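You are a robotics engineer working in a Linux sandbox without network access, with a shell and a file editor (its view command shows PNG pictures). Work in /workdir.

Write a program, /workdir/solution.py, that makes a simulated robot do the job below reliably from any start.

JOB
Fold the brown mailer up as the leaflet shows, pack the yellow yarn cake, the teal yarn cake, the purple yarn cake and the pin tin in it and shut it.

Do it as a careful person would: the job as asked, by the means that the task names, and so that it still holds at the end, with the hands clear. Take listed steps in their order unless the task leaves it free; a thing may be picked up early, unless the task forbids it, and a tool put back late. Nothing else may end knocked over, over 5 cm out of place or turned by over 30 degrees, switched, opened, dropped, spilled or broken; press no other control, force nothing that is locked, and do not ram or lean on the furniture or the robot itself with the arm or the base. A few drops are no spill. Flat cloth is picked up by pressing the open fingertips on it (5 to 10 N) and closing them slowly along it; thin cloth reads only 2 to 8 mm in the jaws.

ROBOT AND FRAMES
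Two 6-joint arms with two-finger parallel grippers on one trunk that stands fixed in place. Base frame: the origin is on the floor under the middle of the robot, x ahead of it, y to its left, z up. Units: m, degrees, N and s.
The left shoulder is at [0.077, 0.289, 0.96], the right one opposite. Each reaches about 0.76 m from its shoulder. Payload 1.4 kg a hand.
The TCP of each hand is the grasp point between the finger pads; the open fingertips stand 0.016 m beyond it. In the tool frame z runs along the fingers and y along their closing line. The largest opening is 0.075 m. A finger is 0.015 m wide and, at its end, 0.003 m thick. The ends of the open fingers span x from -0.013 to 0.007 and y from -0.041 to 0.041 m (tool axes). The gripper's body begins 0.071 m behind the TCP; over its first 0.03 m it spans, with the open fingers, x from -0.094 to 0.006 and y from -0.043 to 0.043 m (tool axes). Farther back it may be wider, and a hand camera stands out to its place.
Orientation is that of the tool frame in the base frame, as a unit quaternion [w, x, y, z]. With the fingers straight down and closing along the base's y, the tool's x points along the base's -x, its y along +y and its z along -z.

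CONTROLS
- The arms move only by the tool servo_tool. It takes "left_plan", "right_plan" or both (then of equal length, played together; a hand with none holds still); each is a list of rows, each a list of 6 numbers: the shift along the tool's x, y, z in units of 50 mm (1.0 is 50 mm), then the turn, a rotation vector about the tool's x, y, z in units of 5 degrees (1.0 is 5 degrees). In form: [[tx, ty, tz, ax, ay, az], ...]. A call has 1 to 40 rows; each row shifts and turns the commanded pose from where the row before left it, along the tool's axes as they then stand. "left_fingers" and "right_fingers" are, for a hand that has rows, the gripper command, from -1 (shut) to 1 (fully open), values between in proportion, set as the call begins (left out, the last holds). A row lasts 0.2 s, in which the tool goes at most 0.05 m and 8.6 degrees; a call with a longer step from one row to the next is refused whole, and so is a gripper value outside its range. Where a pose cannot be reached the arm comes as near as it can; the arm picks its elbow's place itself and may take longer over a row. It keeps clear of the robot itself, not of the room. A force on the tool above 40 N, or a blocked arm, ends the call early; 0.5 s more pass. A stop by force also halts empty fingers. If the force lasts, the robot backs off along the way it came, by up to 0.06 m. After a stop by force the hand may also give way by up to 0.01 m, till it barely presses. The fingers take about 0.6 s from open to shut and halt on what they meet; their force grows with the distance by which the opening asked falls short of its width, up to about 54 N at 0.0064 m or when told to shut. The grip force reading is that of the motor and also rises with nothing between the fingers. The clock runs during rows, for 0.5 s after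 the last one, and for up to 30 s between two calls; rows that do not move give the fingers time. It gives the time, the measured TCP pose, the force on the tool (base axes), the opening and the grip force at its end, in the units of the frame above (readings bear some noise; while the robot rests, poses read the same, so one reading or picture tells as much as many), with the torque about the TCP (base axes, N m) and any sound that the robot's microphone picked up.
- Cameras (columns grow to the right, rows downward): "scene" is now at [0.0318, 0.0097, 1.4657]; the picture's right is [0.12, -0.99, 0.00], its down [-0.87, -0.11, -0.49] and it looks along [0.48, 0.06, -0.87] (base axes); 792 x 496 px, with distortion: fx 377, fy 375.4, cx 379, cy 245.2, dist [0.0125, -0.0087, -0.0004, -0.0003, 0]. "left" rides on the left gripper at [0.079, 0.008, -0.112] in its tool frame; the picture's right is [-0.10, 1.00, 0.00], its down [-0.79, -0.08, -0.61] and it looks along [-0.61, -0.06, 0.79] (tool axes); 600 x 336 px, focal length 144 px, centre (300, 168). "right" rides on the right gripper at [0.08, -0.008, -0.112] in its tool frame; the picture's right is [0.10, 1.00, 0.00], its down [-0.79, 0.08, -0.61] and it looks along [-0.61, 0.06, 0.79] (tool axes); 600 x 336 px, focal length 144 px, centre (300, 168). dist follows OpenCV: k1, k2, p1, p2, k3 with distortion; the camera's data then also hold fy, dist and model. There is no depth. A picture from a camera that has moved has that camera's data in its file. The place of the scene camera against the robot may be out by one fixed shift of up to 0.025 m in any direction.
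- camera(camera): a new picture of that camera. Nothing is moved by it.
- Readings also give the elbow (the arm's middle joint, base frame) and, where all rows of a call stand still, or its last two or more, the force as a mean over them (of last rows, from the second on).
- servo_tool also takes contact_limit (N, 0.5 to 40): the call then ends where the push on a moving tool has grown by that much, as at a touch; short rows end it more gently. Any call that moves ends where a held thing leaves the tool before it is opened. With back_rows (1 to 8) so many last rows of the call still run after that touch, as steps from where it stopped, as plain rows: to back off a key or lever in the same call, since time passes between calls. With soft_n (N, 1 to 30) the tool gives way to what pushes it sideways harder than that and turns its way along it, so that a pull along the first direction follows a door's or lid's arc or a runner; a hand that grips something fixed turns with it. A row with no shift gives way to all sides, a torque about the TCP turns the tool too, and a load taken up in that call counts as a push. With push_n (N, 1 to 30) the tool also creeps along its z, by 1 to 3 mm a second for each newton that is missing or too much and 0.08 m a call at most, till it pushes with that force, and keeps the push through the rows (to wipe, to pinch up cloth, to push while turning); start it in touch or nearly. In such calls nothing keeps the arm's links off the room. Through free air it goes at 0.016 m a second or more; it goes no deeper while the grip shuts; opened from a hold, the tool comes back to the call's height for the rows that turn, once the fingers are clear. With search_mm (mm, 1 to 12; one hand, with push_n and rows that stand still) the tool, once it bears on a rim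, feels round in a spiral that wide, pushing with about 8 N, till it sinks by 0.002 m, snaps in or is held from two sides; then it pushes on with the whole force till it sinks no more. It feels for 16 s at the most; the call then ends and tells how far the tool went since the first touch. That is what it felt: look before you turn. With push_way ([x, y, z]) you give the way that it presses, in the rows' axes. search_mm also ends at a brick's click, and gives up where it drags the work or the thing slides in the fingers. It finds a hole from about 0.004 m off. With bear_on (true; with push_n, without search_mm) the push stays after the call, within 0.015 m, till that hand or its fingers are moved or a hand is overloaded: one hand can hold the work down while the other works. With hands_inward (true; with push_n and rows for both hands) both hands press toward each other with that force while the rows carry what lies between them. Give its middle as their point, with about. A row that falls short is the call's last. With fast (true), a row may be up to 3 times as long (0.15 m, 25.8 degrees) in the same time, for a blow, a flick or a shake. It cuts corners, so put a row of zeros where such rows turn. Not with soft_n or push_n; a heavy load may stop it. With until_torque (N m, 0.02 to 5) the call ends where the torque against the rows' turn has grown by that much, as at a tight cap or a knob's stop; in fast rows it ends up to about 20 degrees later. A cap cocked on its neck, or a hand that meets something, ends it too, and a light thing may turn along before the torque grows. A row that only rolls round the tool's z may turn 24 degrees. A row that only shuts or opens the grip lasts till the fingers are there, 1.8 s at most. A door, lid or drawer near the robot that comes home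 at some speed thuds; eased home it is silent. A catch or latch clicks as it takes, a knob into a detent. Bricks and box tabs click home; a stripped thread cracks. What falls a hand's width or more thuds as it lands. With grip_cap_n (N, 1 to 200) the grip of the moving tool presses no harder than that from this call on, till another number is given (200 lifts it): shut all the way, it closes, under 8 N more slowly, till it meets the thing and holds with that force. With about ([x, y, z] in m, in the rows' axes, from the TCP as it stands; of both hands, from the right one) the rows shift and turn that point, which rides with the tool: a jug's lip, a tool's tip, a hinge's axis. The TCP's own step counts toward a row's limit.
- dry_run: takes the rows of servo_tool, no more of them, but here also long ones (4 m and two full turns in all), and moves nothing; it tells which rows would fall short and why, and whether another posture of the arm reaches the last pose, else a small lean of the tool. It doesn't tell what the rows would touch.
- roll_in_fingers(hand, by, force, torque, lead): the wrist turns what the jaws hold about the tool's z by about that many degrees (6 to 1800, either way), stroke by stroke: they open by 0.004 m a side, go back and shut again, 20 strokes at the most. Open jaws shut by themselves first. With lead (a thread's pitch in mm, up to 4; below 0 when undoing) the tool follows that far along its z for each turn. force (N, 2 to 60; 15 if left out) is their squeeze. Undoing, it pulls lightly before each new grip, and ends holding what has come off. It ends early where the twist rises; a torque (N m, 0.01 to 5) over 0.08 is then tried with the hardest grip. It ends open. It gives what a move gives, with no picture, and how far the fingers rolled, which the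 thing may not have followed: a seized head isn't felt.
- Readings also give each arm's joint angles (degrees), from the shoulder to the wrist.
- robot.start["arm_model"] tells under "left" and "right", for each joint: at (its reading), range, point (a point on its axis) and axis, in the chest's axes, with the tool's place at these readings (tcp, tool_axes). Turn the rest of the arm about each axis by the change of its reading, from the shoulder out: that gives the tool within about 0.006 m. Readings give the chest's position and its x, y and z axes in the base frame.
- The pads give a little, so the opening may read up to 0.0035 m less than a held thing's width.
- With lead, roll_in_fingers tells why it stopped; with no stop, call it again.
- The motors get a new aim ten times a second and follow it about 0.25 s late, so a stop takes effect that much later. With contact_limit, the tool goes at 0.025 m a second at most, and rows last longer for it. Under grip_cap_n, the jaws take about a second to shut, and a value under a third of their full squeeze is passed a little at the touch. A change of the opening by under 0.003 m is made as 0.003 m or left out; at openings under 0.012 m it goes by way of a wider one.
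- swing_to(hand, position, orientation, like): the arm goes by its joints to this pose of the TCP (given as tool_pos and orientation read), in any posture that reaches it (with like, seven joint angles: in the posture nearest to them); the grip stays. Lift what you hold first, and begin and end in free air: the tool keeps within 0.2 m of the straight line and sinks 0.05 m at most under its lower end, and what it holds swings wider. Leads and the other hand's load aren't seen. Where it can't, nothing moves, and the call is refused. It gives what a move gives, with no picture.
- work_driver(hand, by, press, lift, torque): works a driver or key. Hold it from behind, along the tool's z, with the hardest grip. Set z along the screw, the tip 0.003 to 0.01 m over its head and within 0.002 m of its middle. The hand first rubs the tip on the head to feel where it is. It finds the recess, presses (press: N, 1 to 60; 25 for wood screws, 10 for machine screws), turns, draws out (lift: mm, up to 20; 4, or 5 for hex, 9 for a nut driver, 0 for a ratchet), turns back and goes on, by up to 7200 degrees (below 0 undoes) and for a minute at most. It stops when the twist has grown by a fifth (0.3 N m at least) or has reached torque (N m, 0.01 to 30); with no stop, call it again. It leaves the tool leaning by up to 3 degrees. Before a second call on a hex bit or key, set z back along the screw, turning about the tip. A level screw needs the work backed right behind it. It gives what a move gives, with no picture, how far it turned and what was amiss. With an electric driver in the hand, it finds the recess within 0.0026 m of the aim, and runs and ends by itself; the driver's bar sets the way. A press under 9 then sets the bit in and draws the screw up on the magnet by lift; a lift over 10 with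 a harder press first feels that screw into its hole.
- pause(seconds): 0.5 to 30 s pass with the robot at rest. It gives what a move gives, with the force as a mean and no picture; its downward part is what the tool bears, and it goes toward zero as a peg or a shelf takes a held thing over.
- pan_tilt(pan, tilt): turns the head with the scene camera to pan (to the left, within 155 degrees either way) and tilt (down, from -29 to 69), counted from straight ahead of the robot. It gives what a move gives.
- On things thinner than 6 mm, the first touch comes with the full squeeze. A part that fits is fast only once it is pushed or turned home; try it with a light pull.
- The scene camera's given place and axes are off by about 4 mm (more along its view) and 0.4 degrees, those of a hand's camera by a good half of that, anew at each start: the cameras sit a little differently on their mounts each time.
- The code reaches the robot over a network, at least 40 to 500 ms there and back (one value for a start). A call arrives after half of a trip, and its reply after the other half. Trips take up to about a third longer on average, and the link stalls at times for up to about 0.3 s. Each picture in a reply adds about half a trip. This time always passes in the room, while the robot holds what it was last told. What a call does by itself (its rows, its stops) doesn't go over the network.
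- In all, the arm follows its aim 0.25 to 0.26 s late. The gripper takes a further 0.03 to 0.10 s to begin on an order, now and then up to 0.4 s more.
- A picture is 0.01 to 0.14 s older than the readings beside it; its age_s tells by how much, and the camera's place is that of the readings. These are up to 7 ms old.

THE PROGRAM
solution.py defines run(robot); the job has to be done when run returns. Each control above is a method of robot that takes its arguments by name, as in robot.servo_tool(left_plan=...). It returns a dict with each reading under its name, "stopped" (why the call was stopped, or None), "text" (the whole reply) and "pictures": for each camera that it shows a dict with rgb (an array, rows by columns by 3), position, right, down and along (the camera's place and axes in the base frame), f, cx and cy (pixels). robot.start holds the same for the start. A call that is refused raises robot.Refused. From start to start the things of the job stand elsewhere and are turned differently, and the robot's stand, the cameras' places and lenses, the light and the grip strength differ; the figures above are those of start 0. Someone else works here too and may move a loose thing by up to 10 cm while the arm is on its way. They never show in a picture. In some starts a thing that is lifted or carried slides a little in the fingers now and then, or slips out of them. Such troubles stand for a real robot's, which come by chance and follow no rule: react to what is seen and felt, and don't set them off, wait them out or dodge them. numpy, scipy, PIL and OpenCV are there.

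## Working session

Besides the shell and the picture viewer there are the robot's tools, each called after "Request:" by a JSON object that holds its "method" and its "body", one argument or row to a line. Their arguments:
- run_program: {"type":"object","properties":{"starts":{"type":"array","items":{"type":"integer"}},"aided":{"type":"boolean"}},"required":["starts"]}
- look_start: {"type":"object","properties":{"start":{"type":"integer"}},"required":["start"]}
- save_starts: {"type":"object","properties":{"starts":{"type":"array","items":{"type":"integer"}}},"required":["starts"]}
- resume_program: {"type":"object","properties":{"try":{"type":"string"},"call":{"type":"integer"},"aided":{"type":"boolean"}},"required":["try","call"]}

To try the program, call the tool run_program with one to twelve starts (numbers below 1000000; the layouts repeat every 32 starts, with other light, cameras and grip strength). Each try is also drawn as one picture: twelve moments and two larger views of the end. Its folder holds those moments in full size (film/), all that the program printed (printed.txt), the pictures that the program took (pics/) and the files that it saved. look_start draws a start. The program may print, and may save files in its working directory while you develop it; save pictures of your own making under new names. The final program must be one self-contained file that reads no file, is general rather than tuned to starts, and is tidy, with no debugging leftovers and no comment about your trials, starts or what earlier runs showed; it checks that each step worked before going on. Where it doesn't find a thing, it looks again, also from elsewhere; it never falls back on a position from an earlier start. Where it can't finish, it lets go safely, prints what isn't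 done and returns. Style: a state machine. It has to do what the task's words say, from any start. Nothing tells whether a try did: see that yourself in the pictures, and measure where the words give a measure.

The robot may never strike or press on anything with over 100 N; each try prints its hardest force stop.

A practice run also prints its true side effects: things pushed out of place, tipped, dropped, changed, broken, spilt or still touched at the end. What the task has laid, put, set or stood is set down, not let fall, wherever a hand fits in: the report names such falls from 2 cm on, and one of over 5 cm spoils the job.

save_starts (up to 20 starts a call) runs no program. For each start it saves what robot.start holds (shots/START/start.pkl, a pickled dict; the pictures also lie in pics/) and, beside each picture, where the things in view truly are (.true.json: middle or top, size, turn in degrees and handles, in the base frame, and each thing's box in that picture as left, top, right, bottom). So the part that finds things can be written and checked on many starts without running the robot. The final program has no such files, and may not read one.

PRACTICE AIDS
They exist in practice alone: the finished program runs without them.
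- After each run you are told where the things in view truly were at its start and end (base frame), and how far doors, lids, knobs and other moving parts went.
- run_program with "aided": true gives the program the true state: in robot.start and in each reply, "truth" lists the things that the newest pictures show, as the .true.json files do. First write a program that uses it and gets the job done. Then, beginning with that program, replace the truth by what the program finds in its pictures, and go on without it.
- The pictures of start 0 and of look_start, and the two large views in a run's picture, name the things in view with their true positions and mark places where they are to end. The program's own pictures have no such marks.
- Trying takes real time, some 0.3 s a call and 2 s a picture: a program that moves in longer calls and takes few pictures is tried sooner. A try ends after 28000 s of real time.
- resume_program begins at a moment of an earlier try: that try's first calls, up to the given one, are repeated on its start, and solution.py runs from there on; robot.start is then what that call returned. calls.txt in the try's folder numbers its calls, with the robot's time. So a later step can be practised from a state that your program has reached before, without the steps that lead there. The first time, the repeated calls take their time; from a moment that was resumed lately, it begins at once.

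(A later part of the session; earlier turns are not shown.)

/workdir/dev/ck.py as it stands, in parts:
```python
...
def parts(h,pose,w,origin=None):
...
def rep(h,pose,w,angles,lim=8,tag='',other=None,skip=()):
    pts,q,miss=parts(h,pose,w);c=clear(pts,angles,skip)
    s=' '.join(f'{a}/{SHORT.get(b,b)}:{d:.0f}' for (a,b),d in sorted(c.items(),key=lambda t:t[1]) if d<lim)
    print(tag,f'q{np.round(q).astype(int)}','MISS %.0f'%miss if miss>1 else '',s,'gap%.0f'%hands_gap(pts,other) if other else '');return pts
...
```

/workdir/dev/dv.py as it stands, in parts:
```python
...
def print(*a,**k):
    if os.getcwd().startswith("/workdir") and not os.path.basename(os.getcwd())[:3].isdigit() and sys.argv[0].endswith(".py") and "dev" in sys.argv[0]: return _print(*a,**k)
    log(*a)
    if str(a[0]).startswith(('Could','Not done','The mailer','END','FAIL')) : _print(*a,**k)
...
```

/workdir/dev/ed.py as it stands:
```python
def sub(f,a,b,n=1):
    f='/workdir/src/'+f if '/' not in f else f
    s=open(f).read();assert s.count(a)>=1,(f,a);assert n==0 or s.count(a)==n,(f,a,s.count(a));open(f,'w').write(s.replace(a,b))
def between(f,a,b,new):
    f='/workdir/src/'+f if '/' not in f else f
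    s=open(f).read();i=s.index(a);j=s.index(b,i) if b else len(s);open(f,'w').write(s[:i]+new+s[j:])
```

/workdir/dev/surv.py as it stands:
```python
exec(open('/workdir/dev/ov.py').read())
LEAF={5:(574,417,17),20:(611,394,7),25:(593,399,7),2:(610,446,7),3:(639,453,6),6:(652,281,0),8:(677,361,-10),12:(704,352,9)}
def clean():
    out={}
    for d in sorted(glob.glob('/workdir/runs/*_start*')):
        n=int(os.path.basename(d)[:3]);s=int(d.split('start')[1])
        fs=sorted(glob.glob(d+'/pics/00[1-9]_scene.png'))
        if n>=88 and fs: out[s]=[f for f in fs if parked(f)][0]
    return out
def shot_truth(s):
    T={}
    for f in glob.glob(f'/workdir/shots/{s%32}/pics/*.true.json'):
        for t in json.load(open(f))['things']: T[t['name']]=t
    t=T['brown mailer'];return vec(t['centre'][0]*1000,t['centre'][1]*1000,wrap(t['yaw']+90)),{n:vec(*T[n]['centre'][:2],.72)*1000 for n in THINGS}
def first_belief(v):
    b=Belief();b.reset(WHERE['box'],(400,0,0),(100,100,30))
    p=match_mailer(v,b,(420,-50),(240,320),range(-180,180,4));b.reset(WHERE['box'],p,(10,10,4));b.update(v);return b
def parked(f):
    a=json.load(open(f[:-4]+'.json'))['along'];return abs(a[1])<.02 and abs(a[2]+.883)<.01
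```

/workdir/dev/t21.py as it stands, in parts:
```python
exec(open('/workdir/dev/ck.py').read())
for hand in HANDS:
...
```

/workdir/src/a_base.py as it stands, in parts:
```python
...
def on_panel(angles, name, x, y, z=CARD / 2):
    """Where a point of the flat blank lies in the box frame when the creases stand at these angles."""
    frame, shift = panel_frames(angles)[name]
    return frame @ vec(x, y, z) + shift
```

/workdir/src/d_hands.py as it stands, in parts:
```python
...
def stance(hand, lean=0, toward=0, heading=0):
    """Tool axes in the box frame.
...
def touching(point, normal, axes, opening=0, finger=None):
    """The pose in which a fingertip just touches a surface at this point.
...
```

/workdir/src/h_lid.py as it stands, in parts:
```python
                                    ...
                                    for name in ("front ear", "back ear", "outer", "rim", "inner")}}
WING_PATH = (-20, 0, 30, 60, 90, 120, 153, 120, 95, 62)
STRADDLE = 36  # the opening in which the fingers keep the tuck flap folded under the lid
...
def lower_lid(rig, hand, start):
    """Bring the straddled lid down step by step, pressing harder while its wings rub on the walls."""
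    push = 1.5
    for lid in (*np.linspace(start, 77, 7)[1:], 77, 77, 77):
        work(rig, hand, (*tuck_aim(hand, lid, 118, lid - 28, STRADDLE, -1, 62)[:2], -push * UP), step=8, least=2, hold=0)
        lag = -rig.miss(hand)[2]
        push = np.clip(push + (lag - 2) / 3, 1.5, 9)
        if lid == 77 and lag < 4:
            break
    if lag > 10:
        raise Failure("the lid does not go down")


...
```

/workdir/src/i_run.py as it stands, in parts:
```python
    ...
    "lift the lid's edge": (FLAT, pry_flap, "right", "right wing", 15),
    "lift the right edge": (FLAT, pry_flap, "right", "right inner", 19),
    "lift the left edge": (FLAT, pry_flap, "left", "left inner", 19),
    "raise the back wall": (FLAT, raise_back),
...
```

```bash
cd /workdir; cat runs/118_start111/log.txt | cut -c1-150; cat runs/112_start100/log.txt | cut -c1-160 | sed -n 20,200p
```

```text
  [514] box[405. -22.   0.] e[-2.7  2.1 -0.3] Lo:90/90 Lr:92/90 Li:87/90 Ro:90/90 Rr:91/90 Ri:88/90 Rw:7/8 front:?/90 back:?/90 Lfe:?/90 Lbe:?/90 Rfe:
[514] t1242 >> fold the left wing
  [541] box[403. -22.   0.] e[-2.8  2.2 -0.3] Lw:86/87
  [542] box[403. -22.   0.] e[-2.8  2.3 -0.2]
[542] t1306 >> fold the right wing
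  [571] box[412. -24.   0.] e[-3.5  1.7 -0.1] Rw:81/82
Could not fold the right wing: the right wing stands at 82 degrees only
  [572] box[412. -24.   0.] e[-3.5  1.6 -0.1]
[572] t1372 >> fold the right wing
  [605] box[412. -24.   0.] e[-3.5  1.8  0.1] Rw:88/88
  [606] box[412. -24.   0.] e[-3.5  1.8  0.2]
[606] t1444 >> fold the tuck flap
  [613] box[411. -24.   0.] e[-3.8  1.7  0.7] front:90/90 back:90/90
  [631] box[409. -24.   1.] e[-2.7  2.2  0.2] tuck:64/64 Rr:89/90 Ri:90/90
  [634] side {'lid': (1, -0.4), 'tuck': (63, 64.4)}
[634] t1518 >> tuck the lid in
  [635] box[409. -24.   1.] e[-2.6  2.2  0.2] Lfe:90/90 tuck:?/70
  [638] side {'lid': (1, -0.4), 'tuck': (63, 64.4)}
  [639] box[409. -24.   1.] e[-2.7  2.2  0.2] tuck:?/64
  [646] box[408. -24.   1.] e[-3.6  1.6  0.3]
   lower 2:4 2:3 2:1 2:-1 2:-7 2:8 4:8 5:7 7:6
  [680] box[412. -26.   3.] e[-3.9  2.6 -0.5] Rr:87/90 Ri:92/90 lid:?/92 tuck:?/90
  [683] side {'lid': (89, 91.3), 'tuck': (90, 88.1)}
[683] t1623 >> press the lid shut
The mailer is folded, packed and shut.
END call 683
[119] t212 >> lift the front edge
   pry held False [0.0]
  [132] box[404. -30.  -2.] e[-8.1  0.8  0.9] front:6/-1
Could not lift the front edge: the front stands at -1 degrees only
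  [133] box[404. -30.  -2.] e[-8.   0.6  0.9] Rfe:0/4
[133] t242 >> lift the front edge
   pry held False [0.0]
  [146] box[407. -28.  -1.] e[-8.4  0.6  0.7] front:9/2
Could not lift the front edge: the front stands at 2 degrees only
  [147] box[407. -28.  -1.] e[-8.3  0.6  0.6]
[147] t273 >> lift the front edge
   pry held True [44.4]
  [160] box[411. -28.  -1.] e[-8.4  0.6  0.6] front:22/17
  [161] box[411. -28.  -1.] e[-8.4  0.5  0.6]
  [161] slide [402.6 -27.5  -0.4] [390. -30.   0.]
  [170] box[400. -29.   0.] e[-8.7 -0.1  0.1]
[170] t322 >> lift the front edge higher
   pry held False [5.6]
  [183] box[409. -29.   1.] e[-8.   0.8  0.4] front:60/59 Rfe:0/1
  [184] box[409. -29.   1.] e[-8.   0.8  0.4]
  [184] tow [401.  -28.2   1.4] [390. -30.   0.]
  [198] box[415. -21.  -1.] e[-8.6  0.7  0.8] front:56/56
  [198] tow [406.4 -20.3  -0.2] [390. -30.   0.]
  [213] box[413. -25.  -1.] e[-8.6  0.1  0.6] front:54/58 Lfe:0/-3
  [213] tow [404.4 -24.9  -0.4] [390. -30.   0.]
  [228] box[420. -20.  -1.] e[-9.3  0.   0.4] front:53/54 Lfe:0/1
  [228] tow [410.7 -20.   -0.6] [390. -30.   0.]
  [243] box[420. -39.   1.] e[-9.   1.4  0.3] front:50/51
  [243] tow [411.  -37.6   1.3] [390. -30.   0.]
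Could not lift the lid's edge: the right hand did not get hold of the card
  [254] box[413. -41.   2.] e[-8.5  1.5  0.6]
  [254] tow [404.5 -39.5   2.6] [390. -30.   0.]
Could not lift the lid's edge: the right hand did not get hold of the card
  [265] box[407. -46.   3.] e[-8.5  0.9  0.4] Lfe:0/-4
[265] t517 >> lift the lid's edge
   pry held True [30.4]
  [278] box[408. -47.   3.] e[-8.9  0.9  0.5] Rw:?/16
  [279] box[408. -47.   3.] e[-8.9  0.9  0.5]
[279] t547 >> lift the right edge
   pry held True [52.9]
  [292] box[408. -48.   3.] e[-9.   0.8  0.3] Ri:17/18
  [293] box[408. -48.   3.] e[-9.1  0.7  0.3]
[293] t575 >> lift the left edge
   pry held True [47.6]
  [306] box[408. -49.   3.] e[-8.6  1.2  0.4] Li:21/19 Lfe:0/-1
  [307] box[408. -49.   3.] e[-8.6  1.3  0.4]
[307] t605 >> raise the back wall
  [323] box[409. -48.   3.] e[-9.3  0.9  0.7] Rw:18/18 back:?/76 lid:?/3
  [324] box[409. -48.   3.] e[-9.3  1.   0.7] Lbe:?/-3
  [324] tow [399.7 -47.    3.7] [390. -20.   0.]
Could not raise the front wall: the right hand did not get hold of the card
  [335] box[404. -52.   3.] e[-8.3  0.9  0.6] back:?/74 tuck:?/-3 Lbe:?/0
  [335] tow [395.7 -51.1   3.6] [390. -20.   0.]
Could not raise the front wall: the right hand did not get hold of the card
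  [346] box[398. -56.   2.] e[-8.7  0.9  0.5] Lfe:0/-3
  [346] tow [389.3 -55.1   2.5] [390. -20.   0.]
Could not raise the front wall: the right hand did not get hold of the card
  [357] box[391. -61.   1.] e[-8.3  1.3  0.3] back:?/69
  [357] tow [382.7 -59.7   1.3] [390. -20.   0.]
Could not raise the front wall: the right hand did not get hold of the card
Not done: raise the front wall; crease the front wall; fold the right ears in; fold the left ears in; raise the left wall; raise the right wall; roll the right 
END call 367
```

```bash
cd /workdir; cat dev/t9.py | head -30; python3 dev/t9.py 2>&1 | cut -c1-170 | head -40
```

```text
exec(open('/workdir/dev/surv.py').read())
L=pickle.load(open('/workdir/dev/layouts.pkl','rb'))
for k,(pl,it,lf,ed,pic) in sorted(L.items()):
    s=Site(720,ed,lf);print(k,np.round(pl),'flat',s.work_place(True)[:2],'tray',s.work_place(False)[:2],'edges',np.round(ed),'leaf',np.round(lf[0][:2]),round(lf[1]))
0 [440. -56.  -3.] flat [390. -20.] tray [390. -20.] edges [ 324. -396.] leaf [602. 132.] -4
1 [ 445. -104.   -3.] flat [390. -20.] tray [390. -20.] edges [ 276. -446.] leaf [607.  99.] -2
2 [289. -13. -10.] flat [390. -20.] tray [390. -20.] edges [ 200. -346.] leaf [538. 228.] 7
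3 [320. 105.   4.] flat [390. -20.] tray [390. -20.] edges [ 228. -296.] leaf [566. 238.] 6
4 [390. -33. -18.] flat [390. -20.] tray [390. -20.] edges [ 274. -446.] leaf [609. 114.] 0
5 [305.   3.   7.] flat [390. -20.] tray [390. -20.] edges [ 206. -346.] leaf [546. 185.] 16
6 [ 436. -224.   95.] flat [390. -20.] tray [390. -75.] edges [ 226. -498.] leaf [555.  70.] 0
7 [476. -74.   0.] flat [390. -20.] tray [390. -20.] edges [ 278. -396.] leaf [637. 186.] 4
8 [ 488. -113.  116.] flat [390. -20.] tray [390. -20.] edges [ 274. -396.] leaf [546. 178.] -10
9 [499.   0. 104.] flat [390. -20.] tray [390. -20.] edges [ 272. -346.] leaf [634. 216.] -2
10 [461. -19. -16.] flat [390. -20.] tray [390. -20.] edges [ 274. -398.] leaf [595. 178.] -6
11 [385. -40. -49.] flat [390. -20.] tray [375. -25.] edges [ 222. -446.] leaf [595.  73.] 6
12 [384. -15.  12.] flat [390. -20.] tray [390. -20.] edges [ 278 -396] leaf [642. 130.] 9
13 [434. -90. -90.] flat [390. -20.] tray [ 390. -105.] edges [ 198. -496.] leaf [533.  42.] 0
14 [375.  47. -16.] flat [390. -20.] tray [390. -20.] edges [ 202. -346.] leaf [482. 181.] -4
15 [414. -38.  13.] flat [390. -20.] tray [390. -20.] edges [ 278. -396.] leaf [619. 137.] 16
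16 [334.  -5.   3.] flat [390. -20.] tray [390. -20.] edges [ 200. -394.] leaf [539. 160.] 6
17 [338. -87. -15.] flat [390. -20.] tray [390. -20.] edges [ 226. -446.] leaf [538. 137.] -2
18 [301. -89. -10.] flat [390. -20.] tray [390. -20.] edges [ 206. -396.] leaf [521. 142.] 0
19 [ 516. -100. -115.] flat [390. -20.] tray [390. -20.] edges [ 274. -448.] leaf [641. 148.] 0
20 [325.  73.  -1.] flat [390. -20.] tray [390. -20.] edges [ 200. -346.] leaf [543. 175.] 8
21 [ 438. -264.   75.] flat [390. -20.] tray [355. -20.] edges [ 276. -496.] leaf [653. -21.] 17
22 [ 409. -106.   19.] flat [390. -20.] tray [390. -60.] edges [ 224. -446.] leaf [549.  86.] -4
23 [ 349. -102.   -6.] flat [390. -20.] tray [390. -55.] edges [ 228. -496.] leaf [510. 106.] -12
24 [396. -44.  25.] flat [390. -20.] tray [390. -20.] edges [ 276. -446.] leaf [628.  85.] 2
25 [364. -82. 135.] flat [390. -20.] tray [390. -20.] edges [ 202. -346.] leaf [525. 179.] 8
26 [439. -34.  -5.] flat [390. -20.] tray [390. -20.] edges [ 276. -396.] leaf [551. 199.] -2
27 [ 338. -255.   86.] flat [380. -20.] tray [390. -55.] edges [ 200. -446.] leaf [489. 103.] -2
28 [336.   4.  10.] flat [390. -20.] tray [390. -20.] edges [ 224. -396.] leaf [587. 188.] 0
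29 [406. -74.   8.] flat [390. -20.] tray [390. -25.] edges [ 226. -446.] leaf [571. 121.] -2
30 [464.  81. -65.] flat [390. -20.] tray [390. -20.] edges [ 274. -298.] leaf [636. 235.] 16
31 [481. 110. -37.] flat [392. -20.] tray [395. -20.] edges [ 326. -296.] leaf [655. 219.] -2
```

```bash
cd /workdir; python3 - <<'E'
exec(open('/workdir/dev/ed.py').read())
f='src/h_lid.py'
sub(f,"120, 153, 120","120, 157, 120")
sub(f,"(*np.linspace(start, 77, 7)[1:], 77, 77, 77)","(*np.linspace(start, 73, 7)[1:], 73, 73, 73)")
sub(f,"if lid == 77 and lag < 4","if lid == 73 and lag < 5")
E
cat > dev/t11.py <<'E'
exec(open('/workdir/dev/ck.py').read())
ORIGIN=vec(390,-20,720)
def lever(angle,radius,alpha,opening,y=-60,lean=0):
    axes=ry(-alpha)@stance('right',lean,90,90)
    p=on_panel({'front':angle},'front',-54-radius,y,0)
    return p+ry(-alpha)[:,0]*opening/2,axes
for (x,y,l) in ((-10,70,35),(0,70,42),(10,60,42)):
  L=parts('left',touching(vec(x,y,3),UP,stance('left',l,90,90)),0)[0]
  print(x,y,l);rep('left',touching(vec(x,y,3),UP,stance('left',l,90,90)),0,{'back':72,'left inner':20},10)
  for op in (40,60):
    for angle,radius,alpha in ((0,52.5,6),(20,52.5,6),(45,48,6),(70,38,6),(100,38,0)):
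        rep('right',lever(angle,radius,alpha,op),op,{'front':angle,'back':72,'right inner':20},8,f'op{op} {angle}',L)
E
python3 dev/t11.py | cut -c1-130
```

```text
-10 70 35
 q[ 30  38 116   6  60 -55]  tip/floor:0 
op40 0 q[ 50  37 117  22  95 -41]  tip/front:0 gap5
op40 20 q[ 49  34 116  26  95 -41]  tip/front:0 gap3
op40 45 q[ 48  33 112  30  94 -43]  tip/front:0 gap5
op40 70 q[ 45  35 108  32  94 -45]  tip/front:0 fing/front:2 gap1
op40 100 q[ 41  41  98  41  90 -49]  tip/front:0 fing/front:3 gap2
op60 0 q[ 48  38 115  23  94 -42]  tip/front:0 tip/floor:3 gap5
op60 20 q[ 48  35 114  27  94 -42]  tip/front:0 gap2
op60 45 q[ 46  34 110  31  94 -44]  tip/front:0 gap5
op60 70 q[ 44  36 106  33  94 -46]  tip/front:0 fing/front:2 gap1
op60 100 q[ 40  42  95  43  90 -50]  tip/front:0 fing/front:3 gap2
0 70 42
 q[ 26  40 117   2  53 -57]  tip/floor:0 
op40 0 q[ 50  37 117  22  95 -41]  tip/front:0 gap15
op40 20 q[ 49  34 116  26  95 -41]  tip/front:0 gap14
op40 45 q[ 48  33 112  30  94 -43]  tip/front:0 gap14
op40 70 q[ 45  35 108  32  94 -45]  tip/front:0 fing/front:2 gap14
op40 100 q[ 41  41  98  41  90 -49]  tip/front:0 fing/front:3 gap14
op60 0 q[ 48  38 115  23  94 -42]  tip/front:0 tip/floor:3 gap15
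op60 20 q[ 48  35 114  27  94 -42]  tip/front:0 gap14
op60 45 q[ 46  34 110  31  94 -44]  tip/front:0 gap14
op60 70 q[ 44  36 106  33  94 -46]  tip/front:0 fing/front:2 gap14
op60 100 q[ 40  42  95  43  90 -50]  tip/front:0 fing/front:3 gap14
10 60 42
 q[ 27  42 114   3  53 -56]  tip/floor:0 
op40 0 q[ 50  37 117  22  95 -41]  tip/front:0 gap16
op40 20 q[ 49  34 116  26  95 -41]  tip/front:0 gap12
op40 45 q[ 48  33 112  30  94 -43]  tip/front:0 gap6
op40 70 q[ 45  35 108  32  94 -45]  tip/front:0 fing/front:2 gap6
op40 100 q[ 41  41  98  41  90 -49]  tip/front:0 fing/front:3 gap4
op60 0 q[ 48  38 115  23  94 -42]  tip/front:0 tip/floor:3 gap7
op60 20 q[ 48  35 114  27  94 -42]  tip/front:0 gap5
op60 45 q[ 46  34 110  31  94 -44]  tip/front:0 gap6
op60 70 q[ 44  36 106  33  94 -46]  tip/front:0 fing/front:2 gap6
op60 100 q[ 40  42  95  43  90 -50]  tip/front:0 fing/front:3 gap4
```

```bash
cd /workdir && ls && wc -l src/*.py && cat src/i_run.py && cat dev/dv.py
```

```text
__pycache__
dev
old
pics
runs
shots
solution.py
src
start0
  177 src/a_base.py
  249 src/b_vision.py
  149 src/b_worlds.py
  195 src/c_motion.py
   95 src/d_hands.py
  133 src/d_looks.py
  369 src/e_table.py
  321 src/f_fold.py
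   32 src/g_pack.py
  142 src/h_lid.py
   73 src/i_run.py
 1935 total


# ---------------------------------------------------------------- the state machine

STATES = {  # for each state: the stage whose work place it needs, its action and the action's arguments
    "find the blank": (None, survey),
    "gauge the arms": (None, calibrate),
    "gauge the arms at the work place": (FLAT, calibrate),
    "lift the front edge": (FLAT, pry_flap, "right", "front", 16),
    "lift the front edge higher": (FLAT, pry_flap, "right", "front", 27),
    "lift the lid's edge": (FLAT, pry_flap, "right", "right wing", 15),
    "lift the right edge": (FLAT, pry_flap, "right", "right inner", 19),
    "lift the left edge": (FLAT, pry_flap, "left", "left inner", 19),
    "raise the back wall": (FLAT, raise_back),
    "raise the front wall": (RAISED, swing_front),
    "crease the front wall": (RAISED, crease_front),
    "fold the right ears in": (RAISED, fold_ears, "right"),
    "fold the left ears in": (RAISED, fold_ears, "left"),
    "raise the left wall": (RAISED, raise_side, "left", 76),
    "raise the right wall": (RAISED, raise_side, "right", 88),
    "roll the right wall over": (RAISED, roll_side, "right", True),
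    "roll the left wall over": (LOCKED, roll_side, "left", False),
    **{f"pack the {count} thing": (LOCKED, pack) for count in ("first", "second", "third", "fourth")},
    "fold the left wing": (LOCKED, fold_wing, "left"),
    "fold the right wing": (LOCKED, fold_wing, "right"),
    "fold the tuck flap": (LOCKED, crease_tuck, "left"),
    "tuck the lid in": (None, tuck_in, "left"),
    "press the lid shut": (None, shut_lid, "left"),
}
TRIES = 4


def withdraw(rig):
    """Put down what is carried, take all push off, let go and park both hands."""
    if rig.carried and holds(rig, rig.carried[0]):
        hand, _, grip = rig.carried
        rig.goal[hand] = rig.tip(hand)
        haul(rig, [above(rig.tip(hand), 15), above(grip, max(40, rig.tip(hand)[0][2] - grip[0][2]))], step=15)
        set_down(rig, grip)
    rig.carried = None
    for hand in HANDS:
        if np.linalg.norm(rig.tip(hand)[0] - parking(hand)[0]) > 30:
            rig.goal[hand] = rig.tip(hand)
            let_go(rig, hand, min(75, rig.width(hand) + 20))


def play(rig, todo):
    """Go through the states in order; one that fails is entered again once the hands are clear."""
    failures = 0
    while todo and failures < TRIES:
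        stage, action, *arguments = STATES[todo[0]]
        try:
            if failures:
                withdraw(rig)
            if stage is not None:
                arrange(rig, stage)
            action(rig, *arguments)
            todo, failures = todo[1:], 0
        except (Failure, rig.robot.Refused) as trouble:
            print(f"Could not {todo[0]}: {trouble}")
            failures += 1
    if todo:
        try:
            withdraw(rig)
        except (Failure, rig.robot.Refused) as trouble:
            print(f"Could not take the hands away: {trouble}")
        print("Not done: " + "; ".join(todo))
    else:
        print("The mailer is folded, packed and shut.")


def run(robot):
    play(Rig(robot), list(STATES))
import sys,glob,pickle,time,os
for _f in sorted(glob.glob('/workdir/src/*.py')): exec(compile(open(_f).read(),_f,'exec'))
np.set_printoptions(precision=1,suppress=True,linewidth=200)
TN={'front wall':'front','back wall':'back','lid':'lid','tuck flap':'tuck'}
for a in HANDS: TN.update({a+' outer wall':a+' outer',a+' wall top':a+' rim',a+' inner wall':a+' inner',a+' front ear':a+' front ear',a+' back ear':a+' back ear',a+' lid wing':a+' wing'})
SHORT={n:(n if ' ' not in n else n[0].upper()+''.join(w[0] for w in n.split()[1:])) for n in CREASES}
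class Spy:
    """wraps robot; keeps truth"""
    def __init__(s,robot):
        s.r=robot;s.start=robot.start;s.Refused=robot.Refused;s.T={};s.ang={};s.fresh={};s.n=0;s.note(robot.start)
    def note(s,r):
        tr=r.get('truth') or []
        if isinstance(tr,dict): tr=tr['things']
        if tr: s.fresh={}
        for t in tr:
            n=t['name'].replace('brown mailer ','');s.T[n]=t
            if n in TN: s.ang[TN[n]]=s.fresh[TN[n]]=t['now']
        ex=[l for l in r['text'].split('\n') if l and not l.startswith(('time','left_','right_','chest','head','left joints','right joints','truth','camera','picture','stops so'))]
        if (ex or r['stopped']) and not r.get('pictures'): print(f'   ![{s.n}]',r['stopped'],[e[:160] for e in ex])
    def __getattr__(s,k):
        f=getattr(s.r,k)
        def g(**kw):
            r=f(**kw);s.n+=1;s.note(r);return r
        return g
    def box(s):
        t=s.T['brown mailer'];return vec(t['centre'][0]*1000,t['centre'][1]*1000,wrap(t['yaw']+90))
    def say(s):
        t=s.T['brown mailer']
        said=s.__dict__.setdefault('said',{});new=[n for n in CREASES if n in s.fresh and abs(s.fresh[n]-said.get(n,0))>.9];said.update({n:s.fresh[n] for n in new})
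        return f"box{s.box()}"+(f" t{t['tilt']} " if t['tilt'] else ' ')+' '.join(f'{SHORT[n]}:{s.fresh[n]:.0f}' for n in new)
def overlay(rig,view,S=2):
    b=rig.belief;pose=b.camera_on_box(view)
    im=cv2.resize(view.rgb,None,fx=S,fy=S,interpolation=cv2.INTER_CUBIC).clip(0,255).astype(np.uint8)
    for n,(Q,o) in panel_frames(b.angles()).items():
        W=clip_near(np.c_[PANELS[n][3],np.full(len(PANELS[n][3]),1.5)]@Q.T+o,pose)
        if len(W): cv2.polylines(im,[np.round(((view.project(W,pose)+.5)*S-.5)*8).astype(np.int32)],True,(0,0,255),1,cv2.LINE_AA,3)
    if hasattr(b,'last'):
        for p in b.last['targets']: cv2.circle(im,tuple(np.round((p+.5)*S-.5).astype(int)),1,(0,255,0),-1)
    return im
def W(rig,p,R):
    o,F=rig.belief.box();return o+F@np.array(p,float),F@R
def peek(rig,tag='',cam='scene'):
    v=rig.view(cam);print(f'[{rig.robot.n}] {tag}',rig.robot.say());return v
exec('class _L:\n'+open('/workdir/dev/load.txt').read());Rig.load=_L.load
def br(rig,h,tag,off=0):
    o,F=rig.belief.box();p,R=rig.tip(h);g=rig.goal[h]
    print(f"{tag} {h[0]}{F.T@(p+R[:,1]*off-o)} d{np.round(F.T@(p-g[0]))} L{F.T@rig.load(h)} w{rig.width(h):.1f}",end=' | ')

def ang_(rig,tag,*names):
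    rig.view('scene');print(f'[{rig.robot.n}]',tag,{SHORT[n]:rig.robot.fresh.get(n) for n in names},rig.robot.box())

def true_box(rig):
    rig.belief.reset(WHERE['box'],rig.robot.box(),[1,1,.3])
def A(rig,tag='',cam='scene'):
    rig.view(cam);print(f'[{rig.robot.n}]',tag,rig.robot.say())

import atexit
SNAPS={}
def snap(rig):
    if isinstance(rig.robot,Spy):
        d={k:v for k,v in rig.__dict__.items() if k not in('robot','belief','seen','width')};d['site']=d.get('site') and d['site'].__dict__
        d['reading']={k:v for k,v in d['reading'].items() if k not in('pictures','truth')}
        SNAPS[rig.robot.n]=pickle.dumps((rig.robot.n,rig.robot.T,rig.robot.ang,d,{k:v for k,v in rig.belief.__dict__.items() if k!='last'}))
def _hook(name):
    f=getattr(Rig,name)
    def g(self,*a,**k):
        snap(self);return f(self,*a,**k)
    setattr(Rig,name,g)
for _n in('move','view','settle'): _hook(_n)
def dev(f):
    def run(robot):
        box=[]
        try: f(robot,box)
        except Failure as e: print('FAILURE',e)
        finally:
            if box and sys.exc_info()[0] is None: snap(box[0]);print('END call',box[0].robot.n)
            pickle.dump(SNAPS,open('states.pkl','wb'))
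    return run
def resume(robot,box,run,call):
    n,T,ang,d,b=pickle.loads(pickle.load(open(glob.glob(f'/workdir/runs/{run:03d}_*/states.pkl')[0] if isinstance(run,int) else f'/workdir/runs/{run}/states.pkl','rb'))[call])
    robot.start=d['reading']
    spy=Spy(robot);spy.n=n;spy.T=T;spy.ang=ang
    rig=Rig(spy);rig.__dict__.update(d);rig.belief.__dict__.update(b);box.append(rig)
    if 'shape' not in d: rig.shape={n:a for n,a in rig.belief.angles().items() if a>10}
    if 'locked' not in d: rig.locked={n for n,a in rig.shape.items() if a in(89,90)} if rig.shape.get('right rim')==90 else set()
    if rig.site: site=Site.__new__(Site);site.__dict__.update(rig.site);rig.site=site
    if rig.site: site.places=Site(site.table,(site.front,site.right),(site.corner,rotvec(site.axes)[2])).places
    return rig

LOG=[]
def log(*a): LOG.append(' '.join(map(str,a)));open('log.txt','w').write('\n'.join(LOG)+'\n')
_print=print
def print(*a,**k):
    if os.getcwd().startswith("/workdir") and not os.path.basename(os.getcwd())[:3].isdigit() and sys.argv[0].endswith(".py") and "dev" in sys.argv[0]: return _print(*a,**k)
    log(*a)
    if str(a[0]).startswith(('Could','Not done','The mailer','END','FAIL')) : _print(*a,**k)
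_look=look
def look(rig,*g,**k):
    out=_look(rig,*g,**k);s=rig.robot
    if isinstance(s,Spy) and s.T:
        e=rig.belief['box']-s.box();e[2]=wrap(e[2]);said=s.__dict__.setdefault('said2',{})
        new=[n for n in CREASES if n in s.fresh and (abs(s.fresh[n]-said.get(n,(0,0))[0])>1.5 or abs(out[n]-said.get(n,(0,0))[1])>2.5)]
        said.update({n:(s.fresh[n],out[n]) for n in new})
        hid=[n for n in CREASES if n not in s.fresh and abs(out[n]-said.get(n,(0,0))[1])>2.5];said.update({n:(said.get(n,(0,0))[0],out[n]) for n in hid})
        log(f"  [{s.n}] box{s.box()} e{e}",*[f'{SHORT[n]}:{s.fresh[n]:.0f}/{out[n]:.0f}' for n in new],*[f'{SHORT[n]}:?/{out[n]:.0f}' for n in hid])
    return out
def _wrap(name,f):
    def g(rig,*a):
        snap(rig);log(f'[{rig.robot.n}] t{rig.reading["time"]:.0f} >> {name}');f(rig,*a)
    return g
for _k,(_n,_f,*_a) in STATES.items(): STATES[_k]=(_n,_wrap(_k,_f),*_a)
_take=take
def take(rig,hand,name,lean=LEAN):
    g=_take(rig,hand,name,lean);s=rig.robot
    log(f'  [{s.n}] took {name} {hand} w{rig.width(hand):.1f} at',rig.site.things[name][:2],'e',(rig.site.things[name][:2]-vec(*s.T[name]['centre'][:2])*1000) if name in s.T else '');return g
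_slide=slide
def slide(rig,leg):
    log(f'  [{rig.robot.n}] slide',leg[0],leg[-1]);_slide(rig,leg)
_tow=tow
def tow(rig,leg):
    log(f'  [{rig.robot.n}] tow',leg[0],leg[-1]);_tow(rig,leg)
def states(first=None,last=None):
    S=list(STATES);i=0 if first is None else [k for k,n in enumerate(S) if first in n][0];j=len(S) if last is None else [k for k,n in enumerate(S) if last in n][0]+1
    return S[i:j]
def fresh(robot,box):
    rig=Rig(Spy(robot));box.append(rig);return rig
_lfs=look_from_side
def look_from_side(rig,*g):
    out=_lfs(rig,*g);log(f'  [{rig.robot.n}] side',{k:(round(out[k]),rig.robot.ang.get(k)) for k in g[0]});return out

_pack=pack
def _packlog(rig):
    _pack(rig);n=rig.site.packed[-1];s=rig.robot
    if n in s.T: log('   packed',n,np.ravel(seen_from(s.box(),[vec(*s.T[n]['centre'])*1000])),s.T[n].get('tilt'))
for _k in STATES:
    if _k.startswith('pack'): STATES[_k]=(STATES[_k][0],_wrap(_k,_packlog))

_pry=pry
def pry(rig,hand,*a):
    ws=[];_w=rig.width
    def w(h):
        x=_w(h);ws.append(round(x,1));return x
    rig.width=w
    try: h=_pry(rig,hand,*a)
    finally: del rig.width
    log('   pry held',h,ws);return h

def resumes(robot,box,*cases):
    for run,call,*rest in cases:
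        d=pickle.loads(pickle.load(open(f'/workdir/runs/{run}/states.pkl','rb'))[call])[3]
        if abs(d['reading']['time']-robot.start['time'])<3: return resume(robot,box,run,call),rest
    raise Failure('no such case %s'%robot.start['time'])
_lower=lower_lid
def lower_lid(rig,hand,start):
    _w=work;out=[]
    def w(*a,**k):
        _w(*a,**k);out.append(f'{-rig.push[hand][2]:.0f}:{-rig.miss(hand)[2]:.0f}')
    globals()['work']=w
    try: _lower(rig,hand,start)
    finally: globals()['work']=_w;log('   lower',*out)
```

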